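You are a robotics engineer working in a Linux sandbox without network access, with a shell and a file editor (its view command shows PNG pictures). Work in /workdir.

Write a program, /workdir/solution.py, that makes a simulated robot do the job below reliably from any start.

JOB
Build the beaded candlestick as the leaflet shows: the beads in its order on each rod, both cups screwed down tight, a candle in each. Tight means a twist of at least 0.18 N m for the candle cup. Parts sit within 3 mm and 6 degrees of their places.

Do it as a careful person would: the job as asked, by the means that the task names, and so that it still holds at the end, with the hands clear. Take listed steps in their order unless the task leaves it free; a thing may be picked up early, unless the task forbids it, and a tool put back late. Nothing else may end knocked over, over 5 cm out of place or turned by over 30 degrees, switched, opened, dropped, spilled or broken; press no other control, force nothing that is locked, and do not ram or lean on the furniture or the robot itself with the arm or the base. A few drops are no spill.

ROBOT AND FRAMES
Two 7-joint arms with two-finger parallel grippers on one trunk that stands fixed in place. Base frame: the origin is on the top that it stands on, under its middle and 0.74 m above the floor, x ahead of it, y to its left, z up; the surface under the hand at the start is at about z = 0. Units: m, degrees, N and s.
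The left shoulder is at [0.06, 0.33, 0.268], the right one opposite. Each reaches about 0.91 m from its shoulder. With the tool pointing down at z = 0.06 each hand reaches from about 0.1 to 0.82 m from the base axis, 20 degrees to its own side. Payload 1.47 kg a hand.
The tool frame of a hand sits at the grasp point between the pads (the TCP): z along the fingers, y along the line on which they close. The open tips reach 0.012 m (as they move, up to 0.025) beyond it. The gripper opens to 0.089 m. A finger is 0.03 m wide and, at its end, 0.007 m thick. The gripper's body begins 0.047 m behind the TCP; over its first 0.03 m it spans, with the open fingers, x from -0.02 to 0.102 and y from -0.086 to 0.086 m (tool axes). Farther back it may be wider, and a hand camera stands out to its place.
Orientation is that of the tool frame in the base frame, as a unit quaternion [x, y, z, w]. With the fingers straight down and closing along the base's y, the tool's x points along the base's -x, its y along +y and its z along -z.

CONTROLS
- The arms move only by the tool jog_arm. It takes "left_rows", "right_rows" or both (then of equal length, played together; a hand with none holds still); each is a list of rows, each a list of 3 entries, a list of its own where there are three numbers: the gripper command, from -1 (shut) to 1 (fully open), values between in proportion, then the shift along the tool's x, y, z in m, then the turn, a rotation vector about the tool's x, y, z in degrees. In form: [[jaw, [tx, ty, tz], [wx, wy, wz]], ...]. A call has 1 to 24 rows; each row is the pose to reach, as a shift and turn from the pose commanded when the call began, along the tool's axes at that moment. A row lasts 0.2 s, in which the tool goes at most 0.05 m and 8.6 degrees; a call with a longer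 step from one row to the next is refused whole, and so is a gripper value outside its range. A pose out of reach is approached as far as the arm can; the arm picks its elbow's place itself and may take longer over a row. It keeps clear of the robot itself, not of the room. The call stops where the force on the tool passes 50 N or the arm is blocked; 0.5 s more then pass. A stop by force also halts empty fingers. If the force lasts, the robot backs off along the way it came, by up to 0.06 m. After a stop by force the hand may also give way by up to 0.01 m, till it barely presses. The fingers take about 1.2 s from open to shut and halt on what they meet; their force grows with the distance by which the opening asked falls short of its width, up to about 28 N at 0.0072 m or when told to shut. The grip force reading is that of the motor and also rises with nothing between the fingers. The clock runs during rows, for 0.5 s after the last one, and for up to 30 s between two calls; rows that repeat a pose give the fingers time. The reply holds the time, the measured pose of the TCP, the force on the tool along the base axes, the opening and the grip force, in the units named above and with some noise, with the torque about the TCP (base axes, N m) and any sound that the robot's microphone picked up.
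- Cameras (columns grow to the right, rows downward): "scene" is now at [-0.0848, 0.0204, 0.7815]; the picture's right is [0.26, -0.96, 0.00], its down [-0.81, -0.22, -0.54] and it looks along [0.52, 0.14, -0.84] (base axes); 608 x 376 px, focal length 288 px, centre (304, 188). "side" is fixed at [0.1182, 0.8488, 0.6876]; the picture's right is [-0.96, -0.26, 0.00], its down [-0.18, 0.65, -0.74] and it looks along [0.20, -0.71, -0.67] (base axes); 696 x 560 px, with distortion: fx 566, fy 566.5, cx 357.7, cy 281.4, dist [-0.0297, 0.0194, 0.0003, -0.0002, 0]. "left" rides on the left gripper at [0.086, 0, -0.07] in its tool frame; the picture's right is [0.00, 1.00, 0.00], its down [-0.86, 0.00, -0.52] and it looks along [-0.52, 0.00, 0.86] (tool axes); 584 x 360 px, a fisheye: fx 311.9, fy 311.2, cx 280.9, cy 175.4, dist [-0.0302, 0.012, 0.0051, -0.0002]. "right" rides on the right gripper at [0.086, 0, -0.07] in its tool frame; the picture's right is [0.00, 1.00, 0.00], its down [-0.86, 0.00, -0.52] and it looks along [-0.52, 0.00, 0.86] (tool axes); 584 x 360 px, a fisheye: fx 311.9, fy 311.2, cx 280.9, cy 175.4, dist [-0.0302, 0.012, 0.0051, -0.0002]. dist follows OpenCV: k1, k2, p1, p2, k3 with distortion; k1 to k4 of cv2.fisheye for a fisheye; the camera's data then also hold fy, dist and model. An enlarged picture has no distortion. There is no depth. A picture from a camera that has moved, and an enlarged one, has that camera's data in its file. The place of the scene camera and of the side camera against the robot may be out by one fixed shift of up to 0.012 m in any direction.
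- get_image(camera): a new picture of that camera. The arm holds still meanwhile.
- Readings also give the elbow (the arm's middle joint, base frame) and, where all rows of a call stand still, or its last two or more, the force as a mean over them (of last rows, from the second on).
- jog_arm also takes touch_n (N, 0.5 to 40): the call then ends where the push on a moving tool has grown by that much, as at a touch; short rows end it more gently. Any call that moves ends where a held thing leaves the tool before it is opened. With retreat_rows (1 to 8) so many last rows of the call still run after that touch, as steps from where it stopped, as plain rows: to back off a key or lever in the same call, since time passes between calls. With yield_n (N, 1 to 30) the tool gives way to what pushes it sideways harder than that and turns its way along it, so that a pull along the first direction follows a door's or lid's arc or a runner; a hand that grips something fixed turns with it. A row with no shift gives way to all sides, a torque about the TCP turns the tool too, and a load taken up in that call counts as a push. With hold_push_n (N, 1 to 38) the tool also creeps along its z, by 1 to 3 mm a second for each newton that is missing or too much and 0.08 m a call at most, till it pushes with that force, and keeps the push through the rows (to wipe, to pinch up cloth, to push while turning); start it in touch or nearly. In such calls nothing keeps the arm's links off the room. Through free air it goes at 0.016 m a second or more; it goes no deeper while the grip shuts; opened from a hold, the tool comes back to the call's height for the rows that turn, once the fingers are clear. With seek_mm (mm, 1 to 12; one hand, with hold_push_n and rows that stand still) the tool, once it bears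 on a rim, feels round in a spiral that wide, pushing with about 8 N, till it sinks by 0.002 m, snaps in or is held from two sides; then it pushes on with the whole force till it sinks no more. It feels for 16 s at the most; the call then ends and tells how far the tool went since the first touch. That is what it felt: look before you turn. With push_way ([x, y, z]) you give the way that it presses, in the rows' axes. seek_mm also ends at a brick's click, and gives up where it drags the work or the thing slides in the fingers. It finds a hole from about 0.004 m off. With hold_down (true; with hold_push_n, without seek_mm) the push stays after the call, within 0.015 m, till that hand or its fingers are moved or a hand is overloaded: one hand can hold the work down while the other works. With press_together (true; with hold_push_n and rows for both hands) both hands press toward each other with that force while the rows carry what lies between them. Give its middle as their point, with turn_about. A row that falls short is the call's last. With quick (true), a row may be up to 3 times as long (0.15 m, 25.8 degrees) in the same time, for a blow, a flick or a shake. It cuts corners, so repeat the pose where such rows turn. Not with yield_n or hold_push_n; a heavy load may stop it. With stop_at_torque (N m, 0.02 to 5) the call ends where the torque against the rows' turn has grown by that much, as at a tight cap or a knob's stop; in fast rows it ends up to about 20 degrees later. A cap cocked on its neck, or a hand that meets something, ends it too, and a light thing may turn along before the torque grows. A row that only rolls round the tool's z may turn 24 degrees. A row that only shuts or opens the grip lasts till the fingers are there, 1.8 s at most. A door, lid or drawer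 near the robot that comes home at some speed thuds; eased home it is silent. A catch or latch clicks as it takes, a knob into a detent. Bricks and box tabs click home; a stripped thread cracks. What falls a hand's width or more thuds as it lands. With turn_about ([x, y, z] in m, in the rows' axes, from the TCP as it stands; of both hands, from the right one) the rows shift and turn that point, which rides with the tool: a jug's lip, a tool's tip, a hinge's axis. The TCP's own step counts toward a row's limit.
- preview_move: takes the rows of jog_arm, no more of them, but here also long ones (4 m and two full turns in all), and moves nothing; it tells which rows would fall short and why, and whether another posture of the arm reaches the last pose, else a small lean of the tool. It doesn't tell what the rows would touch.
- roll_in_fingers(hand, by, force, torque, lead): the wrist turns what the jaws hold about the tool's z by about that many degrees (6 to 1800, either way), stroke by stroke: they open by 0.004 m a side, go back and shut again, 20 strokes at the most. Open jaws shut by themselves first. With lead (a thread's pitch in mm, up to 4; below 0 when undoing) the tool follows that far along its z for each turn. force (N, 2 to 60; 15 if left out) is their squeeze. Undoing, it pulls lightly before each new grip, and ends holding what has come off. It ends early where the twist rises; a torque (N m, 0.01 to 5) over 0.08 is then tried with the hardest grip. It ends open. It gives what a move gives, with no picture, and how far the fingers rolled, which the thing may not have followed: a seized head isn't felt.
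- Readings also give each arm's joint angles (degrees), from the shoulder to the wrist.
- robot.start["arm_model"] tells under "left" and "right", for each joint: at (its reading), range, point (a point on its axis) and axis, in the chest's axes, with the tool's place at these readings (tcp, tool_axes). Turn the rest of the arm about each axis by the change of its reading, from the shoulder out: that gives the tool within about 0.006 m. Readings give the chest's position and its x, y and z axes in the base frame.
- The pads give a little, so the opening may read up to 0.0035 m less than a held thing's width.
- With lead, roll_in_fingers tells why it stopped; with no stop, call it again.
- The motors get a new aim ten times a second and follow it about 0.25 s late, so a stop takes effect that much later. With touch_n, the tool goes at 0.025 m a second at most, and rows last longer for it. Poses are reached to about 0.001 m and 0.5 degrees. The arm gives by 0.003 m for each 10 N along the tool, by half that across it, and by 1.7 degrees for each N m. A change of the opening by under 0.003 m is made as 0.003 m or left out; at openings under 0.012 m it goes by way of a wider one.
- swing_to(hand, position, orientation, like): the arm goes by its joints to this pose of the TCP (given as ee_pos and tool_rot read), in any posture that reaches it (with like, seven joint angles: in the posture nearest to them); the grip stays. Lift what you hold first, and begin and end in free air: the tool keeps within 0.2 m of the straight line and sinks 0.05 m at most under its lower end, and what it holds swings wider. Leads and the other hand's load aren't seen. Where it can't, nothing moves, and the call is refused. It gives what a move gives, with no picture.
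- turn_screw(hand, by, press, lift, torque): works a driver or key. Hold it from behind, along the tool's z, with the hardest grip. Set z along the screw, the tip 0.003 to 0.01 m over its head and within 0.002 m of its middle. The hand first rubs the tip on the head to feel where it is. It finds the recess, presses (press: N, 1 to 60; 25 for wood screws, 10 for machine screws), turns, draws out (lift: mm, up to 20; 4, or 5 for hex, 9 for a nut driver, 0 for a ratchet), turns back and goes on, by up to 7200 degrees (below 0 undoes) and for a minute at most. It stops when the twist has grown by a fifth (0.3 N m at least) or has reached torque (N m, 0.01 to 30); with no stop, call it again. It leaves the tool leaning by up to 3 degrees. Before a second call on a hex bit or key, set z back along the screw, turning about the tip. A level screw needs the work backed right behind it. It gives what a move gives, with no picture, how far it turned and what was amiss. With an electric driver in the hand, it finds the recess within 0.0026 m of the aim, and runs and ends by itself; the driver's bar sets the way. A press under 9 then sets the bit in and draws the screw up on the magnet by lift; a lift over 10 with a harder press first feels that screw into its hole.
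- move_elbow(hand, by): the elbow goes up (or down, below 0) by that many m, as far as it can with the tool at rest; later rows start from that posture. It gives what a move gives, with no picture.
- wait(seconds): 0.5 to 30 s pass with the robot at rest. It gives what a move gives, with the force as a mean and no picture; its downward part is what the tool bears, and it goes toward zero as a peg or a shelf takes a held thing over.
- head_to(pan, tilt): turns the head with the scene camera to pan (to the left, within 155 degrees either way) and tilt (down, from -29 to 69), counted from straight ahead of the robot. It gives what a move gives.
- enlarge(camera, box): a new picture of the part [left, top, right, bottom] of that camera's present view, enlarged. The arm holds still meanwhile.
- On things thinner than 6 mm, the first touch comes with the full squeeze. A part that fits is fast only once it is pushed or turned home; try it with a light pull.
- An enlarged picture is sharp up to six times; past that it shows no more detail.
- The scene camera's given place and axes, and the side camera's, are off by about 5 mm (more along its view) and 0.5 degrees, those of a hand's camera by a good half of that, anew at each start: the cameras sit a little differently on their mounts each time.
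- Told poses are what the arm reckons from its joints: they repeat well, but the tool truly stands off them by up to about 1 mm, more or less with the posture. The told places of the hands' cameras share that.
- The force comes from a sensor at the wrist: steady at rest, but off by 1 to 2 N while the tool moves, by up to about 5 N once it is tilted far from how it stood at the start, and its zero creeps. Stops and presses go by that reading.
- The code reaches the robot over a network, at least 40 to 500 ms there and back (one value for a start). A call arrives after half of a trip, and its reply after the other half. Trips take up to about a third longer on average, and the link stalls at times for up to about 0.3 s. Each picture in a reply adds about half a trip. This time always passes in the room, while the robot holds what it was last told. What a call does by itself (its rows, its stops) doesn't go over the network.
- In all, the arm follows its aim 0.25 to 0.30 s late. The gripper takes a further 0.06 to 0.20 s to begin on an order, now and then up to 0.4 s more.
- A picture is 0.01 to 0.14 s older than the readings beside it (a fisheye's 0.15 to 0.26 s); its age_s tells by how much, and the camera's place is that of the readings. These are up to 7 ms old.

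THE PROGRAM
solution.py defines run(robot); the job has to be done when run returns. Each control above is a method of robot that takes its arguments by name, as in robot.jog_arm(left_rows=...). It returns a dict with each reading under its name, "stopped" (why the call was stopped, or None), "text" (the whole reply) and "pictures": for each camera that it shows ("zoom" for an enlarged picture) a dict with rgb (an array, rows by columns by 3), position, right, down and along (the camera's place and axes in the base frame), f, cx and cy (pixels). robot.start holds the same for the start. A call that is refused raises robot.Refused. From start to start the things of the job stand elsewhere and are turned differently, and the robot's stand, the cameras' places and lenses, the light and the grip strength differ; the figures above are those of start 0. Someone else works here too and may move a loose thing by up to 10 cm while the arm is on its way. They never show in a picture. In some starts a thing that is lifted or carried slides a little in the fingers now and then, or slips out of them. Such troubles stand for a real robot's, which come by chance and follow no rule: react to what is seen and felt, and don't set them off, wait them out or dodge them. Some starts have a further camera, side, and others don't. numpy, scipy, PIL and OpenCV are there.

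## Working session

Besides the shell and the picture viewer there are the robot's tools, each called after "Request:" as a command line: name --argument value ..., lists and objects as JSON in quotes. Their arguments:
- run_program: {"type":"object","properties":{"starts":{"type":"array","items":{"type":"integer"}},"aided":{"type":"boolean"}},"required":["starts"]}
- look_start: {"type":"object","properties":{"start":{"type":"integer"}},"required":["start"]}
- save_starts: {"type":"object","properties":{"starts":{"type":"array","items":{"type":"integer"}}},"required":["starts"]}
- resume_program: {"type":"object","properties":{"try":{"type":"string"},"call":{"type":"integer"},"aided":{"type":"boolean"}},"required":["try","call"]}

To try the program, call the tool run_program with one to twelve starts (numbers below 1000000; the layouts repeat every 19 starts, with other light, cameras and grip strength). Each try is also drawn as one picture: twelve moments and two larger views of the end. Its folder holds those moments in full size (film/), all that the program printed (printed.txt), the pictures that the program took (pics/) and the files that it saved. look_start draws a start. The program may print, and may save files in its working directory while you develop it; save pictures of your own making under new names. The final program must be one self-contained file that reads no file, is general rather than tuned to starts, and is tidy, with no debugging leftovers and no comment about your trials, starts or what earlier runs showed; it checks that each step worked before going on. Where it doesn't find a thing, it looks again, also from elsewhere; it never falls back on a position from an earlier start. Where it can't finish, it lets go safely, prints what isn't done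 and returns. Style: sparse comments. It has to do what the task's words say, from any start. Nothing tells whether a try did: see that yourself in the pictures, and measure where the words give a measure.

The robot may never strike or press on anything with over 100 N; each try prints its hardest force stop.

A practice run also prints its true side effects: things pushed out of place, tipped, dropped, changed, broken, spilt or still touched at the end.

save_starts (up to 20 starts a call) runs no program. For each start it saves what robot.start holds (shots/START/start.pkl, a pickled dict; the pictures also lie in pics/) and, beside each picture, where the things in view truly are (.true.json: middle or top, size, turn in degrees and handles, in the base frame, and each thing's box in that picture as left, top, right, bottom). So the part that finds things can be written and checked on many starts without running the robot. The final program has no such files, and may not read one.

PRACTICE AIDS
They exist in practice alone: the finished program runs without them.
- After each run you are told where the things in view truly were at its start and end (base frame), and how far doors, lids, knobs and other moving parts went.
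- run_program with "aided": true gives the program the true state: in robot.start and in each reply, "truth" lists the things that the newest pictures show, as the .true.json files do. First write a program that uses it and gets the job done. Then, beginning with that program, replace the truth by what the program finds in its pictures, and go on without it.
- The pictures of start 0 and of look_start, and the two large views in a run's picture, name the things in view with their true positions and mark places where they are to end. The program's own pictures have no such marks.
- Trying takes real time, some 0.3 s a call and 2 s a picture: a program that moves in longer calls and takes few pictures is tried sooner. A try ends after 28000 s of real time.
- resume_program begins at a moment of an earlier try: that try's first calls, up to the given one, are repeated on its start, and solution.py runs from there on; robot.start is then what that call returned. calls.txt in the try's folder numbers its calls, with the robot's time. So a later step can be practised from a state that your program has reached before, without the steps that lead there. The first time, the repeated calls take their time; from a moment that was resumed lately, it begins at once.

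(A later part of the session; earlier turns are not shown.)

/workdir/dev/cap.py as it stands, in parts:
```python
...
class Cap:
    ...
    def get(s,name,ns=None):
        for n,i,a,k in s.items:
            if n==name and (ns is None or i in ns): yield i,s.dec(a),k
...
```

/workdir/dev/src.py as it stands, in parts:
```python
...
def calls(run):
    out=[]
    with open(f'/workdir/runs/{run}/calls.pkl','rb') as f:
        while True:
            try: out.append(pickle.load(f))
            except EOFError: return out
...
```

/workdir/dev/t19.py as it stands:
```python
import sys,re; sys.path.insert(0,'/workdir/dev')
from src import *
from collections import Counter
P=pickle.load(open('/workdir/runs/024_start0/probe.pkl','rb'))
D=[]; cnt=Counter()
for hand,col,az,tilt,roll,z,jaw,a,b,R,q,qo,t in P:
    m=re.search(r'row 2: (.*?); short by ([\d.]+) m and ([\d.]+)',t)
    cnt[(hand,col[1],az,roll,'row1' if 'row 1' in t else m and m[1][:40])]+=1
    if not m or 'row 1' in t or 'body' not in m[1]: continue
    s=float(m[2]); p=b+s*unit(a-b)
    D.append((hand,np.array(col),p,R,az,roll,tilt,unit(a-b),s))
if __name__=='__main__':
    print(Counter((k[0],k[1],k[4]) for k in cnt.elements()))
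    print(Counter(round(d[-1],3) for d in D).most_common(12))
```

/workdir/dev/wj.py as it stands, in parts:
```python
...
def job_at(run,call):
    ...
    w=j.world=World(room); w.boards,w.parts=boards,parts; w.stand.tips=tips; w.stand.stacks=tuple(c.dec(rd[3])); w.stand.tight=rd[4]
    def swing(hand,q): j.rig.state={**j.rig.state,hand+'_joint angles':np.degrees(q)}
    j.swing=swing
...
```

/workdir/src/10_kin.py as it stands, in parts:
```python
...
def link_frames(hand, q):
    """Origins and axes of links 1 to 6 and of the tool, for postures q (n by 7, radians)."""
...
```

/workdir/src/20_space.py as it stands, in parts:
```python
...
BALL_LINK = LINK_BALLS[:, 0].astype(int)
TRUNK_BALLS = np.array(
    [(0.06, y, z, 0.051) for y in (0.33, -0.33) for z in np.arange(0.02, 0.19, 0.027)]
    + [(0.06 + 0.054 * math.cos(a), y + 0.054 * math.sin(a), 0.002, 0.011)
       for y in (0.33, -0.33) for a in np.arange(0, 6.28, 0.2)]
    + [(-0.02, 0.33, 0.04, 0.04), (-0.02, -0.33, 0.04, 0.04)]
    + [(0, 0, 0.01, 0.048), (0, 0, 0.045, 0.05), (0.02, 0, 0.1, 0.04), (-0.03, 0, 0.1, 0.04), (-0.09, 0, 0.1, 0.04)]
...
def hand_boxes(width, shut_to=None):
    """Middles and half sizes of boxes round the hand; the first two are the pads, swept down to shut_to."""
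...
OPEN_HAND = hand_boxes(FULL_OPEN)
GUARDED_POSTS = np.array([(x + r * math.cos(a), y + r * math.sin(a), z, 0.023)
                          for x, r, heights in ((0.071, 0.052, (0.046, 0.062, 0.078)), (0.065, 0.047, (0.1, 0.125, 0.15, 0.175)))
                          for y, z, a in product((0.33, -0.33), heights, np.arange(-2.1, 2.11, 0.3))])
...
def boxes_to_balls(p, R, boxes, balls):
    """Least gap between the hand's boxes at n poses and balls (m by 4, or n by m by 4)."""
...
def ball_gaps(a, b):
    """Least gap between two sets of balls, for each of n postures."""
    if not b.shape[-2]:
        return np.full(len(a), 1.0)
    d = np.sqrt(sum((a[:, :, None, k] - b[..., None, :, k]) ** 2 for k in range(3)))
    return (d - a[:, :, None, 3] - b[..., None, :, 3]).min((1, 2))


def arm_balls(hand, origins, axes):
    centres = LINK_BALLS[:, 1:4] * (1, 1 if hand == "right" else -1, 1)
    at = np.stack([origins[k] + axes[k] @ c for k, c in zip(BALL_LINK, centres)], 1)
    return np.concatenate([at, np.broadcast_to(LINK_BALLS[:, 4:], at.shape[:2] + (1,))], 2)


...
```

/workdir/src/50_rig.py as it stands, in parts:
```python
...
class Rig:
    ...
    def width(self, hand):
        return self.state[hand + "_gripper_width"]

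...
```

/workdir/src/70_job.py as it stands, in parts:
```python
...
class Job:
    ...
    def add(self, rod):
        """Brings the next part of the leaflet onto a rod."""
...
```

```bash
cd /workdir/dev && export OMP_NUM_THREADS=1 OPENBLAS_NUM_THREADS=1; cat > t31.py <<'E'
from wj import *
import sys,re
for run in sys.argv[1:]:
    C=calls(run); seen=set()
    for i,(n,k,r) in enumerate(C):
        t=r.get('text','')
        m=re.search(r'(left|right) hand out of reach.*',t)
        if not m: continue
        h=m.group(1); q=np.radians(r[h+'_joint angles']); key=tuple(np.round(np.degrees(q)/4))
        if key in seen: continue
        seen.add(key)
        o,a=link_frames(h,q); p,R=o[6],a[6]
        g=boxes_to_balls(p,R,OPEN_HAND,GUARDED_POSTS)[0]
        # which box
        per=[boxes_to_balls(p,R,(OPEN_HAND[0][j:j+1],OPEN_HAND[1][j:j+1]),GUARDED_POSTS)[0] for j in range(len(OPEN_HAND[0]))]
        balls=arm_balls(h,o,a)
        own=boxes_to_balls(p,R,OPEN_HAND,balls[:,BALL_LINK<=3])[0]
        fold=ball_gaps(balls[:,BALL_LINK>=4],balls[:,BALL_LINK<=1])[0]
        wp=ball_gaps(balls[:,BALL_LINK>=4],TRUNK_BALLS)[0]
        print(run,i,h,p[0].round(3),'z',R[0][:,2].round(2),'y',R[0][:,1].round(2),np.degrees(q).round(),'guard %.0f box %d own %.0f fold %.0f wrist-trunk %.0f'%(g*1e3,np.argmin(per),own*1e3,fold*1e3,wp*1e3),re.sub(r'.*\(row \d+: ','',m.group(0))[:70])
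E
python3 t31.py 026_start14 026_start5 026_start10 026_start4 026_start15 026_start17 026_start18 026_start16 | sed 's/the arm would meet the robot.s body/BODY/; s/  */ /g'
```

```text
026_start14 256 right [0.193 0.195 0.168] z [ 0.01 0.01 -1. ] y [-0.31 -0.95 -0.01] [134. 38. -71. 104. 39. 67. 68.] guard 81 box 10 own 175 fold 235 wrist-trunk 70 the arm would meet the other arm; short by 0.004 m and 0.0 degrees)
026_start14 506 left [0.171 0.306 0.054] z [-0.76 0.09 -0.64] y [0.11 0.99 0. ] [ 94. -52. -96. 155. -37. 88. -138.] guard 14 box 0 own 42 fold 119 wrist-trunk 176 BODY; short by 0.029 m and 0.0 degrees)
026_start14 518 left [0.165 0.305 0.059] z [-0.48 0.13 -0.86] y [-0.26 -0.97 -0. ] [ 69. -53. -68. 170. -42. 80. 36.] guard 15 box 1 own 60 fold 76 wrist-trunk 124 BODY; short by 0.004 m and 0.0 degrees)
026_start14 519 left [0.164 0.304 0.089] z [-0.48 0.13 -0.87] y [-0.26 -0.97 -0. ] [ 87. -111. -78. 163. -54. 128. 70.] guard 14 box 1 own 50 fold 96 wrist-trunk 132 BODY; short by 0.025 m and 0.0 degrees)
026_start14 586 left [0.174 0.309 0.051] z [-0.87 -0. -0.5 ] y [-0. 1. -0.] [ 102. -54. -107. 148. -32. 91. -138.] guard 12 box 0 own 64 fold 139 wrist-trunk 198 BODY; short by 0.027 m and 0.0 degrees)
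026_start14 596 left [0.167 0.301 0.06 ] z [-0.6 0.23 -0.77] y [-0.36 -0.93 -0. ] [ 87. -41. -78. 163. -35. 80. 31.] guard 14 box 0 own 77 fold 96 wrist-trunk 151 BODY; short by 0.006 m and 0.0 degrees)
026_start14 645 left [0.171 0.305 0.055] z [-0.76 0.09 -0.64] y [0.12 0.99 0. ] [ 95. -52. -96. 155. -37. 88. -138.] guard 14 box 0 own 42 fold 119 wrist-trunk 176 BODY; short by 0.029 m and 0.0 degrees)
026_start14 657 left [0.167 0.301 0.059] z [-0.6 0.25 -0.76] y [-0.39 -0.92 -0. ] [ 71. -22. -57. 165. -19. 71. 14.] guard 12 box 0 own 77 fold 91 wrist-trunk 149 BODY; short by 0.005 m and 0.0 degrees)
026_start14 658 left [0.168 0.301 0.071] z [-0.59 0.25 -0.77] y [-0.39 -0.92 0. ] [ 69. -25. -54. 164. -20. 74. 15.] guard 13 box 0 own 73 fold 93 wrist-trunk 153 BODY; short by 0.016 m and 0.0 degrees)
026_start14 720 left [0.167 0.301 0.059] z [-0.6 0.23 -0.76] y [-0.35 -0.94 0. ] [ 4. -13. 15. 166. 2. 68. -4.] guard 14 box 0 own 77 fold 81 wrist-trunk 147 BODY; short by 0.005 m and 0.0 degrees)
026_start14 739 left [0.166 0.304 0.062] z [-0.49 0.1 -0.87] y [-0.19 -0.98 -0. ] [ 62. -46. -61. 171. -35. 75. 32.] guard 12 box 1 own 60 fold 74 wrist-trunk 124 BODY; short by 0.007 m and 0.0 degrees)
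026_start14 798 left [0.167 0.304 0.062] z [-0.49 0.1 -0.87] y [-0.2 -0.98 0. ] [ 73. -66. -75. 169. -48. 90. 45.] guard 13 box 1 own 60 fold 81 wrist-trunk 126 BODY; short by 0.007 m and 0.0 degrees)
026_start14 809 left [0.171 0.306 0.055] z [-0.76 0.08 -0.64] y [0.11 0.99 0. ] [ 94. -60. -96. 154. -40. 92. -133.] guard 14 box 0 own 42 fold 122 wrist-trunk 177 BODY; short by 0.029 m and 0.0 degrees)
026_start5 337 left [0.142 0.405 0.036] z [-0.72 -0.27 -0.64] y [-0.35 0.94 -0. ] [ 58. -59. -100. 154. -48. 95. -140.] guard -1 box 1 own 42 fold 121 wrist-trunk 170 BODY; short by 0.005 m and 0.0 degrees)
026_start5 688 left [0.159 0.271 0.04 ] z [-0.72 0.25 -0.64] y [ 0.33 0.95 -0. ] [ -63. 30. 79. 157. -23. 74. -152.] guard 10 box 0 own 45 fold 44 wrist-trunk 174 BODY; short by 0.019 m and 0.0 degrees)
026_start5 698 left [0.158 0.272 0.04 ] z [-0.72 0.26 -0.64] y [0.33 0.94 0. ] [ -63. 30. 79. 157. -23. 73. -153.] guard 10 box 0 own 44 fold 43 wrist-trunk 173 BODY; short by 0.018 m and 0.0 degrees)
026_start5 708 left [0.158 0.272 0.041] z [-0.72 0.25 -0.64] y [ 0.32 0.95 -0. ] [ -66. 37. 80. 156. -28. 77. -147.] guard 9 box 0 own 43 fold 44 wrist-trunk 174 BODY; short by 0.019 m and 0.0 degrees)
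026_start5 759 left [0.136 0.388 0.261] z [-0.9 -0.24 -0.37] y [-0.41 0.77 0.49] [ -47. -18. 25. 143. -5. 121. -161.] guard 36 box 1 own 18 fold 132 wrist-trunk 226 BODY; short by 0.017 m and 8.0 degrees)
026_start5 769 left [0.158 0.272 0.041] z [-0.73 0.25 -0.64] y [0.33 0.95 0. ] [ -65. 39. 80. 156. -30. 78. -145.] guard 10 box 0 own 44 fold 46 wrist-trunk 175 BODY; short by 0.019 m and 0.0 degrees)
026_start5 833 left [0.159 0.272 0.037] z [-0.82 0.28 -0.5 ] y [ 0.33 0.95 -0. ] [ -51. 42. 65. 149. -26. 82. -147.] guard 11 box 0 own 64 fold 75 wrist-trunk 196 BODY; short by 0.016 m and 0.0 degrees)
026_start5 944 left [0.159 0.272 0.036] z [-0.82 0.28 -0.5 ] y [0.32 0.95 0. ] [ -50. 41. 64. 149. -26. 82. -148.] guard 11 box 0 own 65 fold 76 wrist-trunk 196 BODY; short by 0.015 m and 0.0 degrees)
026_start5 965 left [0.159 0.272 0.052] z [-0.82 0.28 -0.5 ] y [ 0.32 0.95 -0. ] [-76. -52. 107. 147. 36. 95. 142.] guard 11 box 0 own 49 fold 75 wrist-trunk 190 BODY; short by 0.028 m and 0.0 degrees)
026_start10 390 left [0.156 0.387 0.037] z [-0.75 -0.43 -0.5 ] y [-0.5 0.86 0. ] [ 39. 36. -62. 149. 25. 82. 153.] guard 17 box 1 own 65 fold 134 wrist-trunk 190 BODY; short by 0.013 m and 0.0 degrees)
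026_start10 452 left [0.162 0.385 0.04 ] z [-0.83 -0.23 -0.5 ] y [-0.26 0.97 -0. ] [ 48. 33. -61. 149. 19. 79. 153.] guard 10 box 1 own 65 fold 134 wrist-trunk 195 BODY; short by 0.019 m and 0.0 degrees)
026_start10 669 left [0.156 0.387 0.037] z [-0.75 -0.43 -0.5 ] y [-0.5 0.87 -0. ] [ 39. 36. -62. 149. 25. 82. 153.] guard 17 box 1 own 66 fold 135 wrist-trunk 191 BODY; short by 0.013 m and 0.0 degrees)
```

```bash
cd /workdir/dev && export OMP_NUM_THREADS=1 OPENBLAS_NUM_THREADS=1; cat > t31.py <<'E'
from wj import *
import sys,re
for run in sys.argv[1:]:
    C=calls(run); seen=set()
    for i,(n,k,r) in enumerate(C):
        t=r.get('text','')
        m=re.search(r'(left|right) hand out of reach.*body.*',t)
        if not m: continue
        h=m.group(1); q=np.radians(r[h+'_joint angles']); 
        o,a=link_frames(h,q); p,R=o[6],a[6]; key=tuple(np.round(p[0]/0.003))
        if key in seen: continue
        seen.add(key)
        gs=[boxes_to_balls(p,R,hand_boxes(w),GUARDED_POSTS)[0]*1e3 for w in (0.089,0.06,r[h+'_gripper_width'],0)]
        print(run,i,h,p[0].round(3),'z',R[0][:,2].round(2),'y',R[0][:,1].round(2),np.round(gs),re.sub(r'.*short by','',m.group(0))[:10])
E
python3 t31.py 026_start14 026_start5 026_start10 | sed 's/  */ /g'; cat e_self2.py; cat t22.py | head -60
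```

```text
026_start14 506 left [0.171 0.306 0.054] z [-0.76 0.09 -0.64] y [0.11 0.99 0. ] [14. 5. -1. 0.] 0.029 m a
026_start14 518 left [0.165 0.305 0.059] z [-0.48 0.13 -0.86] y [-0.26 -0.97 -0. ] [15. 4. -2. -4.] 0.004 m a
026_start14 519 left [0.164 0.304 0.089] z [-0.48 0.13 -0.87] y [-0.26 -0.97 -0. ] [14. 4. -2. -4.] 0.025 m a
026_start14 586 left [0.174 0.309 0.051] z [-0.87 -0. -0.5 ] y [-0. 1. -0.] [12. 4. -1. 2.] 0.027 m a
026_start14 596 left [0.167 0.301 0.06 ] z [-0.6 0.23 -0.77] y [-0.36 -0.93 -0. ] [14. 4. -1. -2.] 0.006 m a
026_start14 658 left [0.168 0.301 0.071] z [-0.59 0.25 -0.77] y [-0.39 -0.92 0. ] [13. 3. -1. -2.] 0.016 m a
026_start14 729 left [0.171 0.306 0.052] z [-0.76 0.1 -0.64] y [0.12 0.99 0. ] [14. 4. -1. -1.] 0.027 m a
026_start14 739 left [0.166 0.304 0.062] z [-0.49 0.1 -0.87] y [-0.19 -0.98 -0. ] [12. 4. -1. -2.] 0.007 m a
026_start14 798 left [0.167 0.304 0.062] z [-0.49 0.1 -0.87] y [-0.2 -0.98 0. ] [13. 5. -1. -2.] 0.007 m a
026_start5 337 left [0.142 0.405 0.036] z [-0.72 -0.27 -0.64] y [-0.35 0.94 -0. ] [-1. -4. 0. 3.] 0.005 m a
026_start5 688 left [0.159 0.271 0.04 ] z [-0.72 0.25 -0.64] y [ 0.33 0.95 -0. ] [10. 2. 1. 2.] 0.019 m a
026_start5 698 left [0.158 0.272 0.04 ] z [-0.72 0.26 -0.64] y [0.33 0.94 0. ] [10. 1. 0. 1.] 0.018 m a
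026_start5 708 left [0.158 0.272 0.041] z [-0.72 0.25 -0.64] y [ 0.32 0.95 -0. ] [9. 1. 0. 1.] 0.019 m a
026_start5 759 left [0.136 0.388 0.261] z [-0.9 -0.24 -0.37] y [-0.41 0.77 0.49] [36. 34. 38. 45.] 0.017 m a
026_start5 833 left [0.159 0.272 0.037] z [-0.82 0.28 -0.5 ] y [ 0.33 0.95 -0. ] [11. 1. 0. 1.] 0.016 m a
026_start5 890 left [0.16 0.271 0.037] z [-0.82 0.28 -0.5 ] y [0.32 0.95 0. ] [12. 3. 1. 3.] 0.016 m a
026_start5 965 left [0.159 0.272 0.052] z [-0.82 0.28 -0.5 ] y [ 0.32 0.95 -0. ] [11. 2. 0. 2.] 0.028 m a
026_start10 390 left [0.156 0.387 0.037] z [-0.75 -0.43 -0.5 ] y [-0.5 0.86 0. ] [17. 5. 0. -1.] 0.013 m a
026_start10 452 left [0.162 0.385 0.04 ] z [-0.83 -0.23 -0.5 ] y [-0.26 0.97 -0. ] [10. 1. -1. 2.] 0.019 m a
def _run(robot):
    job=Job(robot); rig=job.rig; job.world=World(job.read_room()); job.park('right'); job.park('left'); out=[]; rng=np.random.default_rng(1)
    for hand,col,azs,n in (('left',(0.06,0.33),(-55,-20,15,50),130),('right',(0.06,-0.33),(50,),100),('left',(0,0),(-15,25),100),):
        job.park(other(hand))
        for az,roll in product(azs,(0,180)):
            u=np.array([math.cos(math.radians(az)),math.sin(math.radians(az)),0]); v=np.cross(UP,u)
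            R=tool_down(az+180,38)@about(2,math.radians(roll)); p=np.r_[col,0.27]+0.22*u
            try: job.go(hand,[(p,R,0)])
            except Trouble as t: note('skip',hand,az,roll); continue
            p,R0=rig.aim[hand]
            for _ in range(n):
                tilt,dy,side,z=rng.uniform(15,68),rng.normal(0,25),rng.uniform(-.06,.06),0.005+0.15*rng.random()**1.7
                R=tool_down(az+180+dy,tilt)@about(2,math.radians(roll)); turn=Rotation.from_matrix(R0.T@R).as_rotvec(degrees=True).tolist()
                a=np.r_[col,z]+0.17*u+side*v; b=a-0.15*u
                rows=[[-0.4,((x-p)@R0).tolist(),turn] for x in (a,b)]
                try: r=rig.call('preview_move',**{hand+'_rows':rows})
                except Trouble as t: note(t); continue
                out.append((hand,col,az,tilt,roll,z,-0.4,a,b,R,rig.joints(hand),rig.joints(other(hand)),r['text']))
            pickle.dump(out,open('probe.pkl','wb'))
from t19 import *
def rings(spec,y): return np.vstack([as_balls(circles((r,z),24)[0]+(x,y,0),0.021) for x,r,z in spec])
spec=[(0.071,0.052,z) for z in(0.046,0.062,0.078)]+[(0.065,0.047,z) for z in np.arange(0.095,0.2,0.02)]
H=(OPEN_HAND[0][:12],OPEN_HAND[1][:12])
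G=np.vstack([rings(spec,y) for y in(.33,-.33)])
g=np.array([boxes_to_balls(p[None],R[None],H,G)[0] for hand,col,p,R,*_ in D]); z=np.array([d[2][2] for d in D]); post=np.array([abs(d[1][1])>.1 for d in D]); roll=np.array([d[5] for d in D]); tilt=np.array([d[6] for d in D])
for ro in(0,180):
  for lo,hi in((0,.012),(.012,.02),(.02,.035),(.035,.06),(.06,.1),(.1,.2)):
    m=post&(z>lo)&(z<=hi)&(roll==ro); print(ro,lo,hi,m.sum(),np.percentile(g[m]*1000,[2,10,50,80,90,98]).round(1))
g=np.array([boxes_to_balls(p[None],R[None],H,TRUNK_BALLS)[0] for hand,col,p,R,*_ in D])
for lo,hi in((0,.012),(.012,.02),(.02,.035),(.035,.06),(.06,.1),(.1,.2)):
    m=~post&(z>lo)&(z<=hi); print('trunk',lo,hi,m.sum(),np.percentile(g[m]*1000,[2,10,50,80,90,98]).round(1))
```

```bash
cd /workdir/dev && export OMP_NUM_THREADS=1 OPENBLAS_NUM_THREADS=1; cat t19.py; cat > t32.py <<'E'
from t19 import *
z=np.array([d[2][2] for d in D]); post=np.array([abs(d[1][1])>.1 for d in D]); roll=np.array([d[5] for d in D]); tilt=np.array([d[6] for d in D])
go=np.array([boxes_to_balls(p[None],R[None],OPEN_HAND,GUARDED_POSTS)[0] for hand,col,p,R,*_ in D])
ga=np.array([boxes_to_balls(p[None],R[None],hand_boxes(0.027),GUARDED_POSTS)[0] for hand,col,p,R,*_ in D])
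g=np.minimum(go,ga)
for ro in(0,180):
  for lo,hi in((0,.012),(.012,.02),(.02,.035),(.035,.06),(.06,.1),(.1,.2)):
    m=post&(z>lo)&(z<=hi)&(roll==ro); print(ro,lo,hi,m.sum(),'open',np.percentile(go[m]*1000,[2,10,50,90,98]).round(1),'union',np.percentile(g[m]*1000,[2,10,50,90,98]).round(1),'act',np.percentile(ga[m]*1000,[2,10,50,90,98]).round(1))
E
python3 t32.py
```

```text
import sys,re; sys.path.insert(0,'/workdir/dev')
from src import *
from collections import Counter
P=pickle.load(open('/workdir/runs/024_start0/probe.pkl','rb'))
D=[]; cnt=Counter()
for hand,col,az,tilt,roll,z,jaw,a,b,R,q,qo,t in P:
    m=re.search(r'row 2: (.*?); short by ([\d.]+) m and ([\d.]+)',t)
    cnt[(hand,col[1],az,roll,'row1' if 'row 1' in t else m and m[1][:40])]+=1
    if not m or 'row 1' in t or 'body' not in m[1]: continue
    s=float(m[2]); p=b+s*unit(a-b)
    D.append((hand,np.array(col),p,R,az,roll,tilt,unit(a-b),s))
if __name__=='__main__':
    print(Counter((k[0],k[1],k[4]) for k in cnt.elements()))
    print(Counter(round(d[-1],3) for d in D).most_common(12))
0 0 0.012 89 open [-7.7 -6.1 -1.4  3.3  9.8] union [-9.  -6.7 -1.5  3.3  9.8] act [-8.7 -6.1  0.7  7.2 11.4]
0 0.012 0.02 45 open [-7.3 -4.1 -1.2  1.4  4. ] union [-10.2  -8.1  -3.1   1.2   4. ] act [-10.2  -8.1   0.2   9.4  16.6]
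0 0.02 0.035 89 open [-7.1 -3.8 -1.   1.3 13.9] union [-14.8  -8.4  -1.9   1.1   9.8] act [-14.8  -8.4   1.3  11.   16.3]
0 0.035 0.06 94 open [-6.8 -5.2 -2.5  0.5  7.4] union [-23.  -17.6  -4.9  -0.4   7.3] act [-23.  -17.6  -2.2  14.6  19.7]
0 0.06 0.1 122 open [-7.5 -5.4 -2.3  0.6  3.4] union [-22.7 -20.   -8.   -1.9  -0.6] act [-22.7 -20.   -8.    7.4  12.6]
0 0.1 0.2 148 open [-8.9 -7.1 -2.1  0.7  2.2] union [-22.3 -19.7  -8.5  -0.8   1.3] act [-22.3 -19.7  -7.8   7.1  12.8]
180 0 0.012 105 open [-17.8 -16.3  -7.    9.6  38.4] union [-17.8 -16.3  -7.    9.6  38.4] act [-17.8 -16.3  -7.   13.7  38.4]
180 0.012 0.02 47 open [-14.3 -13.4  -4.5   8.1  14.4] union [-14.3 -13.4  -4.8   8.1  14.4] act [-14.3 -13.4  -4.5   9.1  14.4]
180 0.02 0.035 74 open [-14.6 -13.   -3.1   1.5  11.3] union [-14.9 -13.3  -7.    0.8  11.3] act [-14.9 -13.3  -7.   10.7  21.2]
180 0.035 0.06 102 open [-17.4 -13.4  -4.1  -0.8   8.4] union [-22.1 -17.9  -9.5  -1.6   8.4] act [-22.1 -17.9  -9.5  11.8  20.6]
180 0.06 0.1 118 open [-20.5 -16.7  -3.5  15.7  32.4] union [-22.4 -19.8  -9.2  11.3  29.9] act [-22.4 -19.8  -9.2  13.8  32.4]
180 0.1 0.2 154 open [-7.4 -1.6 21.2 43.7 55.4] union [-10.9  -4.8  15.3  37.8  55.1] act [-10.1  -0.7  17.1  40.9  61.8]
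```

```bash
cd /workdir/dev && export OMP_NUM_THREADS=1 OPENBLAS_NUM_THREADS=1; python3 t31.py $(cd ../runs; ls -d 02[0-3]* 026_start4 026_start1[5-8] | while read r; do [ -f $r/calls.pkl ] && echo $r; done) 2>&1 | sed 's/  */ /g' | head -60; cat e_self.py 2>/dev/null | head -30
```

```text
021_start5 63 left [0.144 0.403 0.101] z [-0.58 0.02 -0.82] y [-0.04 -1. 0. ] [-8. -7. -1. 9.] 0.015 m a
021_start5 523 left [0.14 0.406 0.086] z [-0.57 0.09 -0.81] y [ 0.15 0.99 -0. ] [-18. -17. -5. 2.] 0.003 m a
021_start5 703 left [0.143 0.278 0.182] z [-0.55 -0.02 -0.83] y [ 0.04 -1. 0. ] [-13. -16. -9. 1.] 0.011 m a
021_start5 745 left [0.164 0.284 0.101] z [-0.69 -0.14 -0.71] y [-0.2 0.98 0. ] [-0. -2. 2. 8.] 0.016 m a
021_start5 789 left [0.162 0.284 0.102] z [-0.68 -0.15 -0.71] y [-0.21 0.98 -0. ] [-2. -4. 1. 8.] 0.017 m a
021_start5 932 left [0.143 0.277 0.179] z [-0.6 0.05 -0.8 ] y [-0.08 -1. -0. ] [ -7. -12. -8. -1.] 0.008 m a
023_start5 413 left [0.159 0.39 0.083] z [-0.77 -0.21 -0.61] y [-0.26 0.97 -0. ] [ 9. -1. -1. 2.] 0.021 m a
023_start5 420 left [0.155 0.39 0.086] z [-0.48 -0.13 -0.87] y [ 0.26 -0.97 0. ] [ 4. -2. -1. 2.] 0.006 m a
023_start5 549 left [0.144 0.408 0.082] z [-0.75 -0.19 -0.63] y [-0.25 0.97 0. ] [-3. -8. -3. 5.] 0.003 m a
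def _run(robot):
    job=Job(robot); rig=job.rig; job.world=World(job.read_room()); job.park('right'); job.park('left'); out=[]
    for hand,col,azs in (('left',(0.06,0.33),(-55,0,50)),('right',(0.06,0.33),(-55,)),('left',(0,0),(30,)),):
        job.park(other(hand))
        for az,tilt,roll in product(azs,(0,30,55),(0,90,180)):
            u=np.array([math.cos(math.radians(az)),math.sin(math.radians(az)),0])
            R=tool_down(az+180,tilt)@about(2,math.radians(roll)); p=np.r_[col,0.27]+0.24*u
            try: job.go(hand,[(p,R,0)])
            except Trouble as t: note('skip',hand,az,tilt,roll); continue
            p,R=rig.aim[hand]
            for z,jaw in ((0.02,-0.4),(0.02,1),(0.06,-0.4),(0.10,-0.4),(0.15,-0.4),(0.2,-0.4)):
                a=np.r_[p[:2],z]; b=a-0.2*u
                rows=[[jaw,((x-p)@R).tolist(),[0,0,0]] for x in (a,b)]
                try: r=rig.call('preview_move',**{hand+'_rows':rows})
                except Trouble as t: note(t); continue
                out.append((hand,col,az,tilt,roll,z,jaw,a,b,R,rig.joints(hand),rig.joints(other(hand)),r['text']))
            pickle.dump(out,open('probe.pkl','wb'))
```

```bash
cd /workdir/dev && export OMP_NUM_THREADS=1 OPENBLAS_NUM_THREADS=1; cat ed.py t23.py t9.py; grep -n "OPEN_HAND" ../src/*.py; cat ../src/40_shapes.py
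```

```text
def sub(f,a,b):
    f='/workdir/'+f; s=open(f).read(); assert s.count(a)==1,(f,a,s.count(a)); open(f,'w').write(s.replace(a,b))
def between(f,a,b,new):
    """replace from the start of a up to the start of b (None = end)"""
    f='/workdir/'+f; s=open(f).read(); assert s.count(a)==1,(f,a,s.count(a)); i=s.index(a); j=len(s) if b is None else s.index(b,i+1); open(f,'w').write(s[:i]+new+s[j:])
from wj import *
def tryit(run,call,at):
    j=job_at(run,call); w=j.world
    p=min(w.parts,key=lambda p:np.linalg.norm(p.at[:2]-at))
    for rod in(0,None):
        t=time.time(); b=j.choose([p],rod)
        print(run,p.kind.name,p.at,rod,b and '%.2f %s z %s lift %s hold %s open %.3f'%(b[0].cost,b[1].hand,b[0].R[:,2].round(2),b[0].lift.round(2),b[0].hold.at,b[0].widths[1]),b and np.degrees(b[1].q).round(),'%.0fs'%(time.time()-t))
tryit('023_start6',500,(0.175,.39)); tryit('023_start7',480,(.19,.42));tryit('023_start5',330,(.14,.40));tryit('023_start5',330,(.14,.28)); tryit('023_start7',480,(.1,0))
from wj import *
def job_for(s):
    if s>=10: return job_at(f'025_start{s}',999)
    f=Fake(); f.start=calls(f'015_start{s}')[0][2]; j=Job(f); j.world=load_world(s)
    def swing(hand,q): j.rig.state={**j.rig.state,hand+'_joint angles':np.degrees(q)}
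    j.swing=swing
    for h in('right','left'): j.park(h)
    return j
if __name__=='__main__':
  for s in map(int,sys.argv[1:]):
    j=job_for(s); st=j.world.stand; line=''; T0=time.time()
    miss=[(t['name'],t['centre']) for t in truth(s) if NAME.get(t['name'].split()[0]) and not any(np.linalg.norm(p.at-t['centre'])<0.008 and p.kind is NAME[t['name'].split()[0]] for p in j.world.parts)]
    line+='n%d miss %s weak %s'%(len(j.world.parts),miss,[(p.kind.name,p.at.round(2),round(p.score,2)) for p in j.world.parts if 0<p.score<0.38])
    steps=[r for i in range(10) for r in(0,1) if i<len(LEAFLET_ORDER[r])]+[1,0]
    for rod in steps:
        kind=(LEAFLET_ORDER[rod]+(CANDLE,))[len(st.stacks[rod])]; t0=time.time()
        parts=[p for p in j.world.parts if p.kind is kind]
        b=j.choose(parts,rod); part=parts[0]
        if not b or b[0].cost>3:
            r=j.choose(parts,None); line+=' | %s direct %s rough %s %s'%(kind.name[:4],b and '%.1f'%b[0].cost,r and '%.1f'%r[0].cost,[(p.at.round(3),p.axis.round(1)) for p in parts] if not(r or b) else '')
            if not b and not r: line+=' WAY %s'%[p.kind.name for p in j.in_the_way(parts)]
            b=b or r
        if b:
            g,d=b; part=g.part
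            if g.style.play<FINGER_PLAY: line+=' | %s tight'%kind.name[:4]
            if not g.style.rough:
                pl=Placer(st,rod,j.spaces(),j.near()); o=pl.plan(d.hand,g.hold); fall=(o.low+o.R@g.hold.bottom)[2]-pl.seat
                if fall>0.075: line+=' | %s fall %.0f'%(kind.name[:4],1000*fall)
        j.world.parts.remove(part); st.stacks[rod].append(kind)
        if kind is CUP:
            try: ov,pr=j.plan_screwing(rod); line+=' [%s %.1f %.1f]'%(ov.hand[0],ov.cost,pr.cost)
            except Trouble as e: line+=' [FAIL]'
            st.tight[rod]=True
    print(s,'%.0fs'%(time.time()-T0),line,flush=True)
../src/20_space.py:55:OPEN_HAND = hand_boxes(FULL_OPEN)
../src/20_space.py:186:        pairs = (boxes, self.solid, 0), (OPEN_HAND, self.guarded, 0.007)
../src/20_space.py:204:            boxes_to_balls(origins[6], axes[6], OPEN_HAND, balls[:, BALL_LINK <= 3]) - 0.01])


# ---------------------------------------------------------------- shapes

def circles(rings, count):
    """Points round the z axis for each (radius, height), and their directions."""
    angle = (np.arange(count) + 0.5) * 2 * np.pi / count
    r, z = np.reshape(rings, (-1, 2)).T[:, :, None]
    c, s = np.cos(angle) + 0 * r, np.sin(angle) + 0 * r
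    return np.stack([r * c, r * s, z + 0 * c], -1).reshape(-1, 3), np.stack([-s, c, 0 * c], -1).reshape(-1, 3)


class Shape:
    """A turned thing. Each list holds (radius, height) in mm from its middle: the outer wall as convex pieces
    from the bottom up, the inner wall from the top down, and the edges that show as rings."""

    POINTS = 64

    def __init__(self, pieces, inner, rims, goes_on=False):
        self.goes_on = goes_on
        self.pieces = [0.001 * np.array(piece, float) for piece in pieces]
        self.rims = 0.001 * np.array(rims, float)
        self.outer = np.vstack(self.pieces)
        self.radius, (self.bottom, self.top) = self.outer[:, 0].max(), self.outer[[0, -1], 1]
        self.size = np.linalg.norm(self.outer, axis=1).max()
        self.solid = np.zeros((1200, 300), np.uint8)
        profile = np.vstack([self.outer, 0.001 * np.array(inner, float)])
        cv2.fillPoly(self.solid, [np.round(self.cell(*profile.T)).astype(np.int32)], 1)
        self.solid = cv2.erode(self.solid, np.ones((3, 3), np.uint8))
        self.tables, self.hull = {}, circles(self.outer, 16)[0]
        wall = np.vstack([(0, self.bottom), self.outer, (0, self.top)])
        run = np.r_[0, np.cumsum(np.linalg.norm(np.diff(wall, axis=0), axis=1))]
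        rings = np.stack([np.interp(np.arange(0.002, run[-1], 0.004), run, v) for v in wall.T], 1)
        self.skin = np.vstack([circles(ring, int(ring[0] * 2 * np.pi / 0.005) + 1)[0] for ring in rings])

    @staticmethod
    def cell(r, z):
        return np.stack([r * 1e4, z * 1e4 + 600], -1)

    def seen_from(self, eye):
        """Evenly spread points and directions of the edges that show from a place, and their whole length."""
        sight = frame_on(unit(eye))

        def flat(points):
            c = (points - eye) @ sight
            return c[:, :2] * np.linalg.norm(eye) / -c[:, 2:]

        points, ways = [], []
        for piece in self.pieces:
            cloud = circles(piece, 72)[0]
            loop = cloud[cv2.convexHull(np.float32(flat(cloud)), returnPoints=False).ravel()]
            loop = np.vstack([loop, loop[:1]])
            run = np.r_[0, np.cumsum(np.linalg.norm(np.diff(flat(loop), axis=0), axis=1))]
            line = np.stack([np.interp(np.arange(0, run[-1], 0.0007), run, v) for v in loop.T], 1)
            points.append(line)
            ways.append(unit(np.roll(line, -1, 0) - np.roll(line, 1, 0)))
        for rim in self.rims:
            ring, way = circles(rim, int(rim[0] * 2 * np.pi / 0.0007) + 4)
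            apart = np.linalg.norm(flat(ring)[:, None] - flat(np.vstack(points)), axis=2).min(1) > 0.0007
            points.append(ring[apart])
            ways.append(way[apart])
        points, ways = np.vstack(points), np.vstack(ways)
        ray = points[:, None] + unit(eye - points)[:, None] * np.geomspace(0.0006, 2 * self.size, 30)[:, None]
        shown = ~sample(self.solid, self.cell(np.hypot(ray[..., 0], ray[..., 1]), ray[..., 2]), True).any(1)
        shown &= ~(self.goes_on & (points[:, 2] < self.bottom + 1e-5))
        points, ways = points[shown], ways[shown]
        run = np.cumsum(np.linalg.norm(flat(points + 0.0007 * ways) - flat(points), axis=1))
        pick = np.searchsorted(run, (np.arange(self.POINTS) + 0.5) * run[-1] / self.POINTS)
        return points[pick], ways[pick], run[-1]

    def edges(self, view, at, axis):
        """Points, directions and whole length of the edges in a view, for one or many poses."""
        sight = view.at - at
        distance = min((0.12, 0.2, 0.4), key=lambda d: abs(d - np.linalg.norm(sight.reshape(-1, 3)[0])))
        if distance not in self.tables:
            table = [self.seen_from(distance * np.array([math.sin(e), 0, math.cos(e)]))
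                     for e in np.radians(np.arange(1.5, 180, 3))]
            self.tables[distance] = [np.array(column) for column in zip(*table)]
        row = np.degrees(np.arccos(np.clip((unit(sight) * axis).sum(-1), -1, 1))) // 3
        y = unit(np.cross(axis, sight + 1e-7))
        R = np.stack(np.broadcast_arrays(np.cross(y, axis), y, axis), -2)
        points, ways, length = (column[np.minimum(row, 59).astype(int)] for column in self.tables[distance])
        return at[..., None, :] + points @ R, ways @ R, length

    def outline(self, view, at, R):
        return self.edges(view, at, R[:, 2])[:2]

    def depth_below(self, axis):
        """How far the lowest point lies under the middle."""
        up = axis[..., 2:]
        return (self.outer[:, 0] * np.sqrt(np.maximum(1 - up ** 2, 0)) - self.outer[:, 1] * up).max(-1)


class Kind(Shape):
    """A sort of part: how many there are, and the ranges of its brightness, redness, yellowness and goldness."""

    def __init__(self, name, count, colour, *profile):
        super().__init__(*profile)
        self.name, self.count, self.colour = name, count, np.array(colour, np.float32)
        self.height, self.is_bead = -2 * self.bottom, name.endswith("bead")


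def bead(radius, height, bulge, shoulder):
    t, end = np.sin(np.linspace(-np.pi / 2, np.pi / 2, 15)), height / 2
    hole = [(4.55, end), (3.45, end - 1.1), (3.45, 1.1 - end), (4.55, -end)]
    return [np.stack([radius - bulge * t ** 2 - shoulder * t ** 8, t * end], 1)], hole, hole


ANY = (-9, 9)
BRASS = [ANY, (-0.15, 0.6), ANY, (0.45, 9)]
SPACER = Kind("spacer bead", 4, [(-9, -0.5), (-0.25, 0.35), (-9, 0.35), ANY], *bead(9.45, 12, 1.0, 0.3))
ROUND = Kind("round bead", 3, [ANY, (-9, -0.3), ANY, ANY], *bead(13.75, 24, 4.6, 1.0))
DISC = Kind("disc bead", 3, [(-0.4, 9), (-0.2, 0.2), (-9, 0.2), ANY], *bead(12.9, 12, 2.15, 0.65))
BARREL = Kind("barrel bead", 2, [ANY, (0.38, 9), (0.5, 9), ANY], *bead(11.9, 28, 2.5, 0.3))
SMALL = Kind("small bead", 2, [ANY, (0.5, 9), ANY, (-9, -0.4)], *bead(11.35, 19, 3.2, 0.8))
DISH = Kind("dish", 2, BRASS, [[(9, -5), (24, -1), (27.5, 5)]], [(25.9, 5), (23, 0), (3.55, 0), (3.55, -5)],
            [(27.5, 5), (25.9, 5), (23, 0), (3.55, 0), (3.55, -5), (9, -5)])
CUP = Kind("cup", 2, BRASS, [[(9, -17.6), (9, -8.3)], [(9, -8.3), (13.35, -3.6), (13.35, 17.6)]],
           [(12.1, 17.6), (11, 16.2), (11, -2.6), (0, -2.6), (0, -8), (3, -8), (3, -17.6)],
           [(13.35, 17.6), (12.1, 17.6), (11, 16.2), (11, -2.6), (13.35, -3.6), (9, -17.6), (3, -17.6)])
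CANDLE = Kind("candle", 2, [ANY, (-0.15, 0.38), ANY, (0.27, 0.5)],
              [[(10.5, -37.5), (10.5, 30), (2, 37.5)], [(0.6, 37.5), (0.6, 43.5)]], [(0, 43.5), (0, -37.5)],
              [(10.5, -37.5)])
KINDS = (ROUND, SMALL, BARREL, SPACER, DISC, DISH, CUP, CANDLE)
ROD_ENDS = [Shape([[(2.87, -bare), (2.87, -1.4), (1.95, 0)]], [(0, 0), (0, -bare)], [(1.95, 0), (2.87, -1.4)], goes_on=True)
            for bare in (22, 11, 6)]
```

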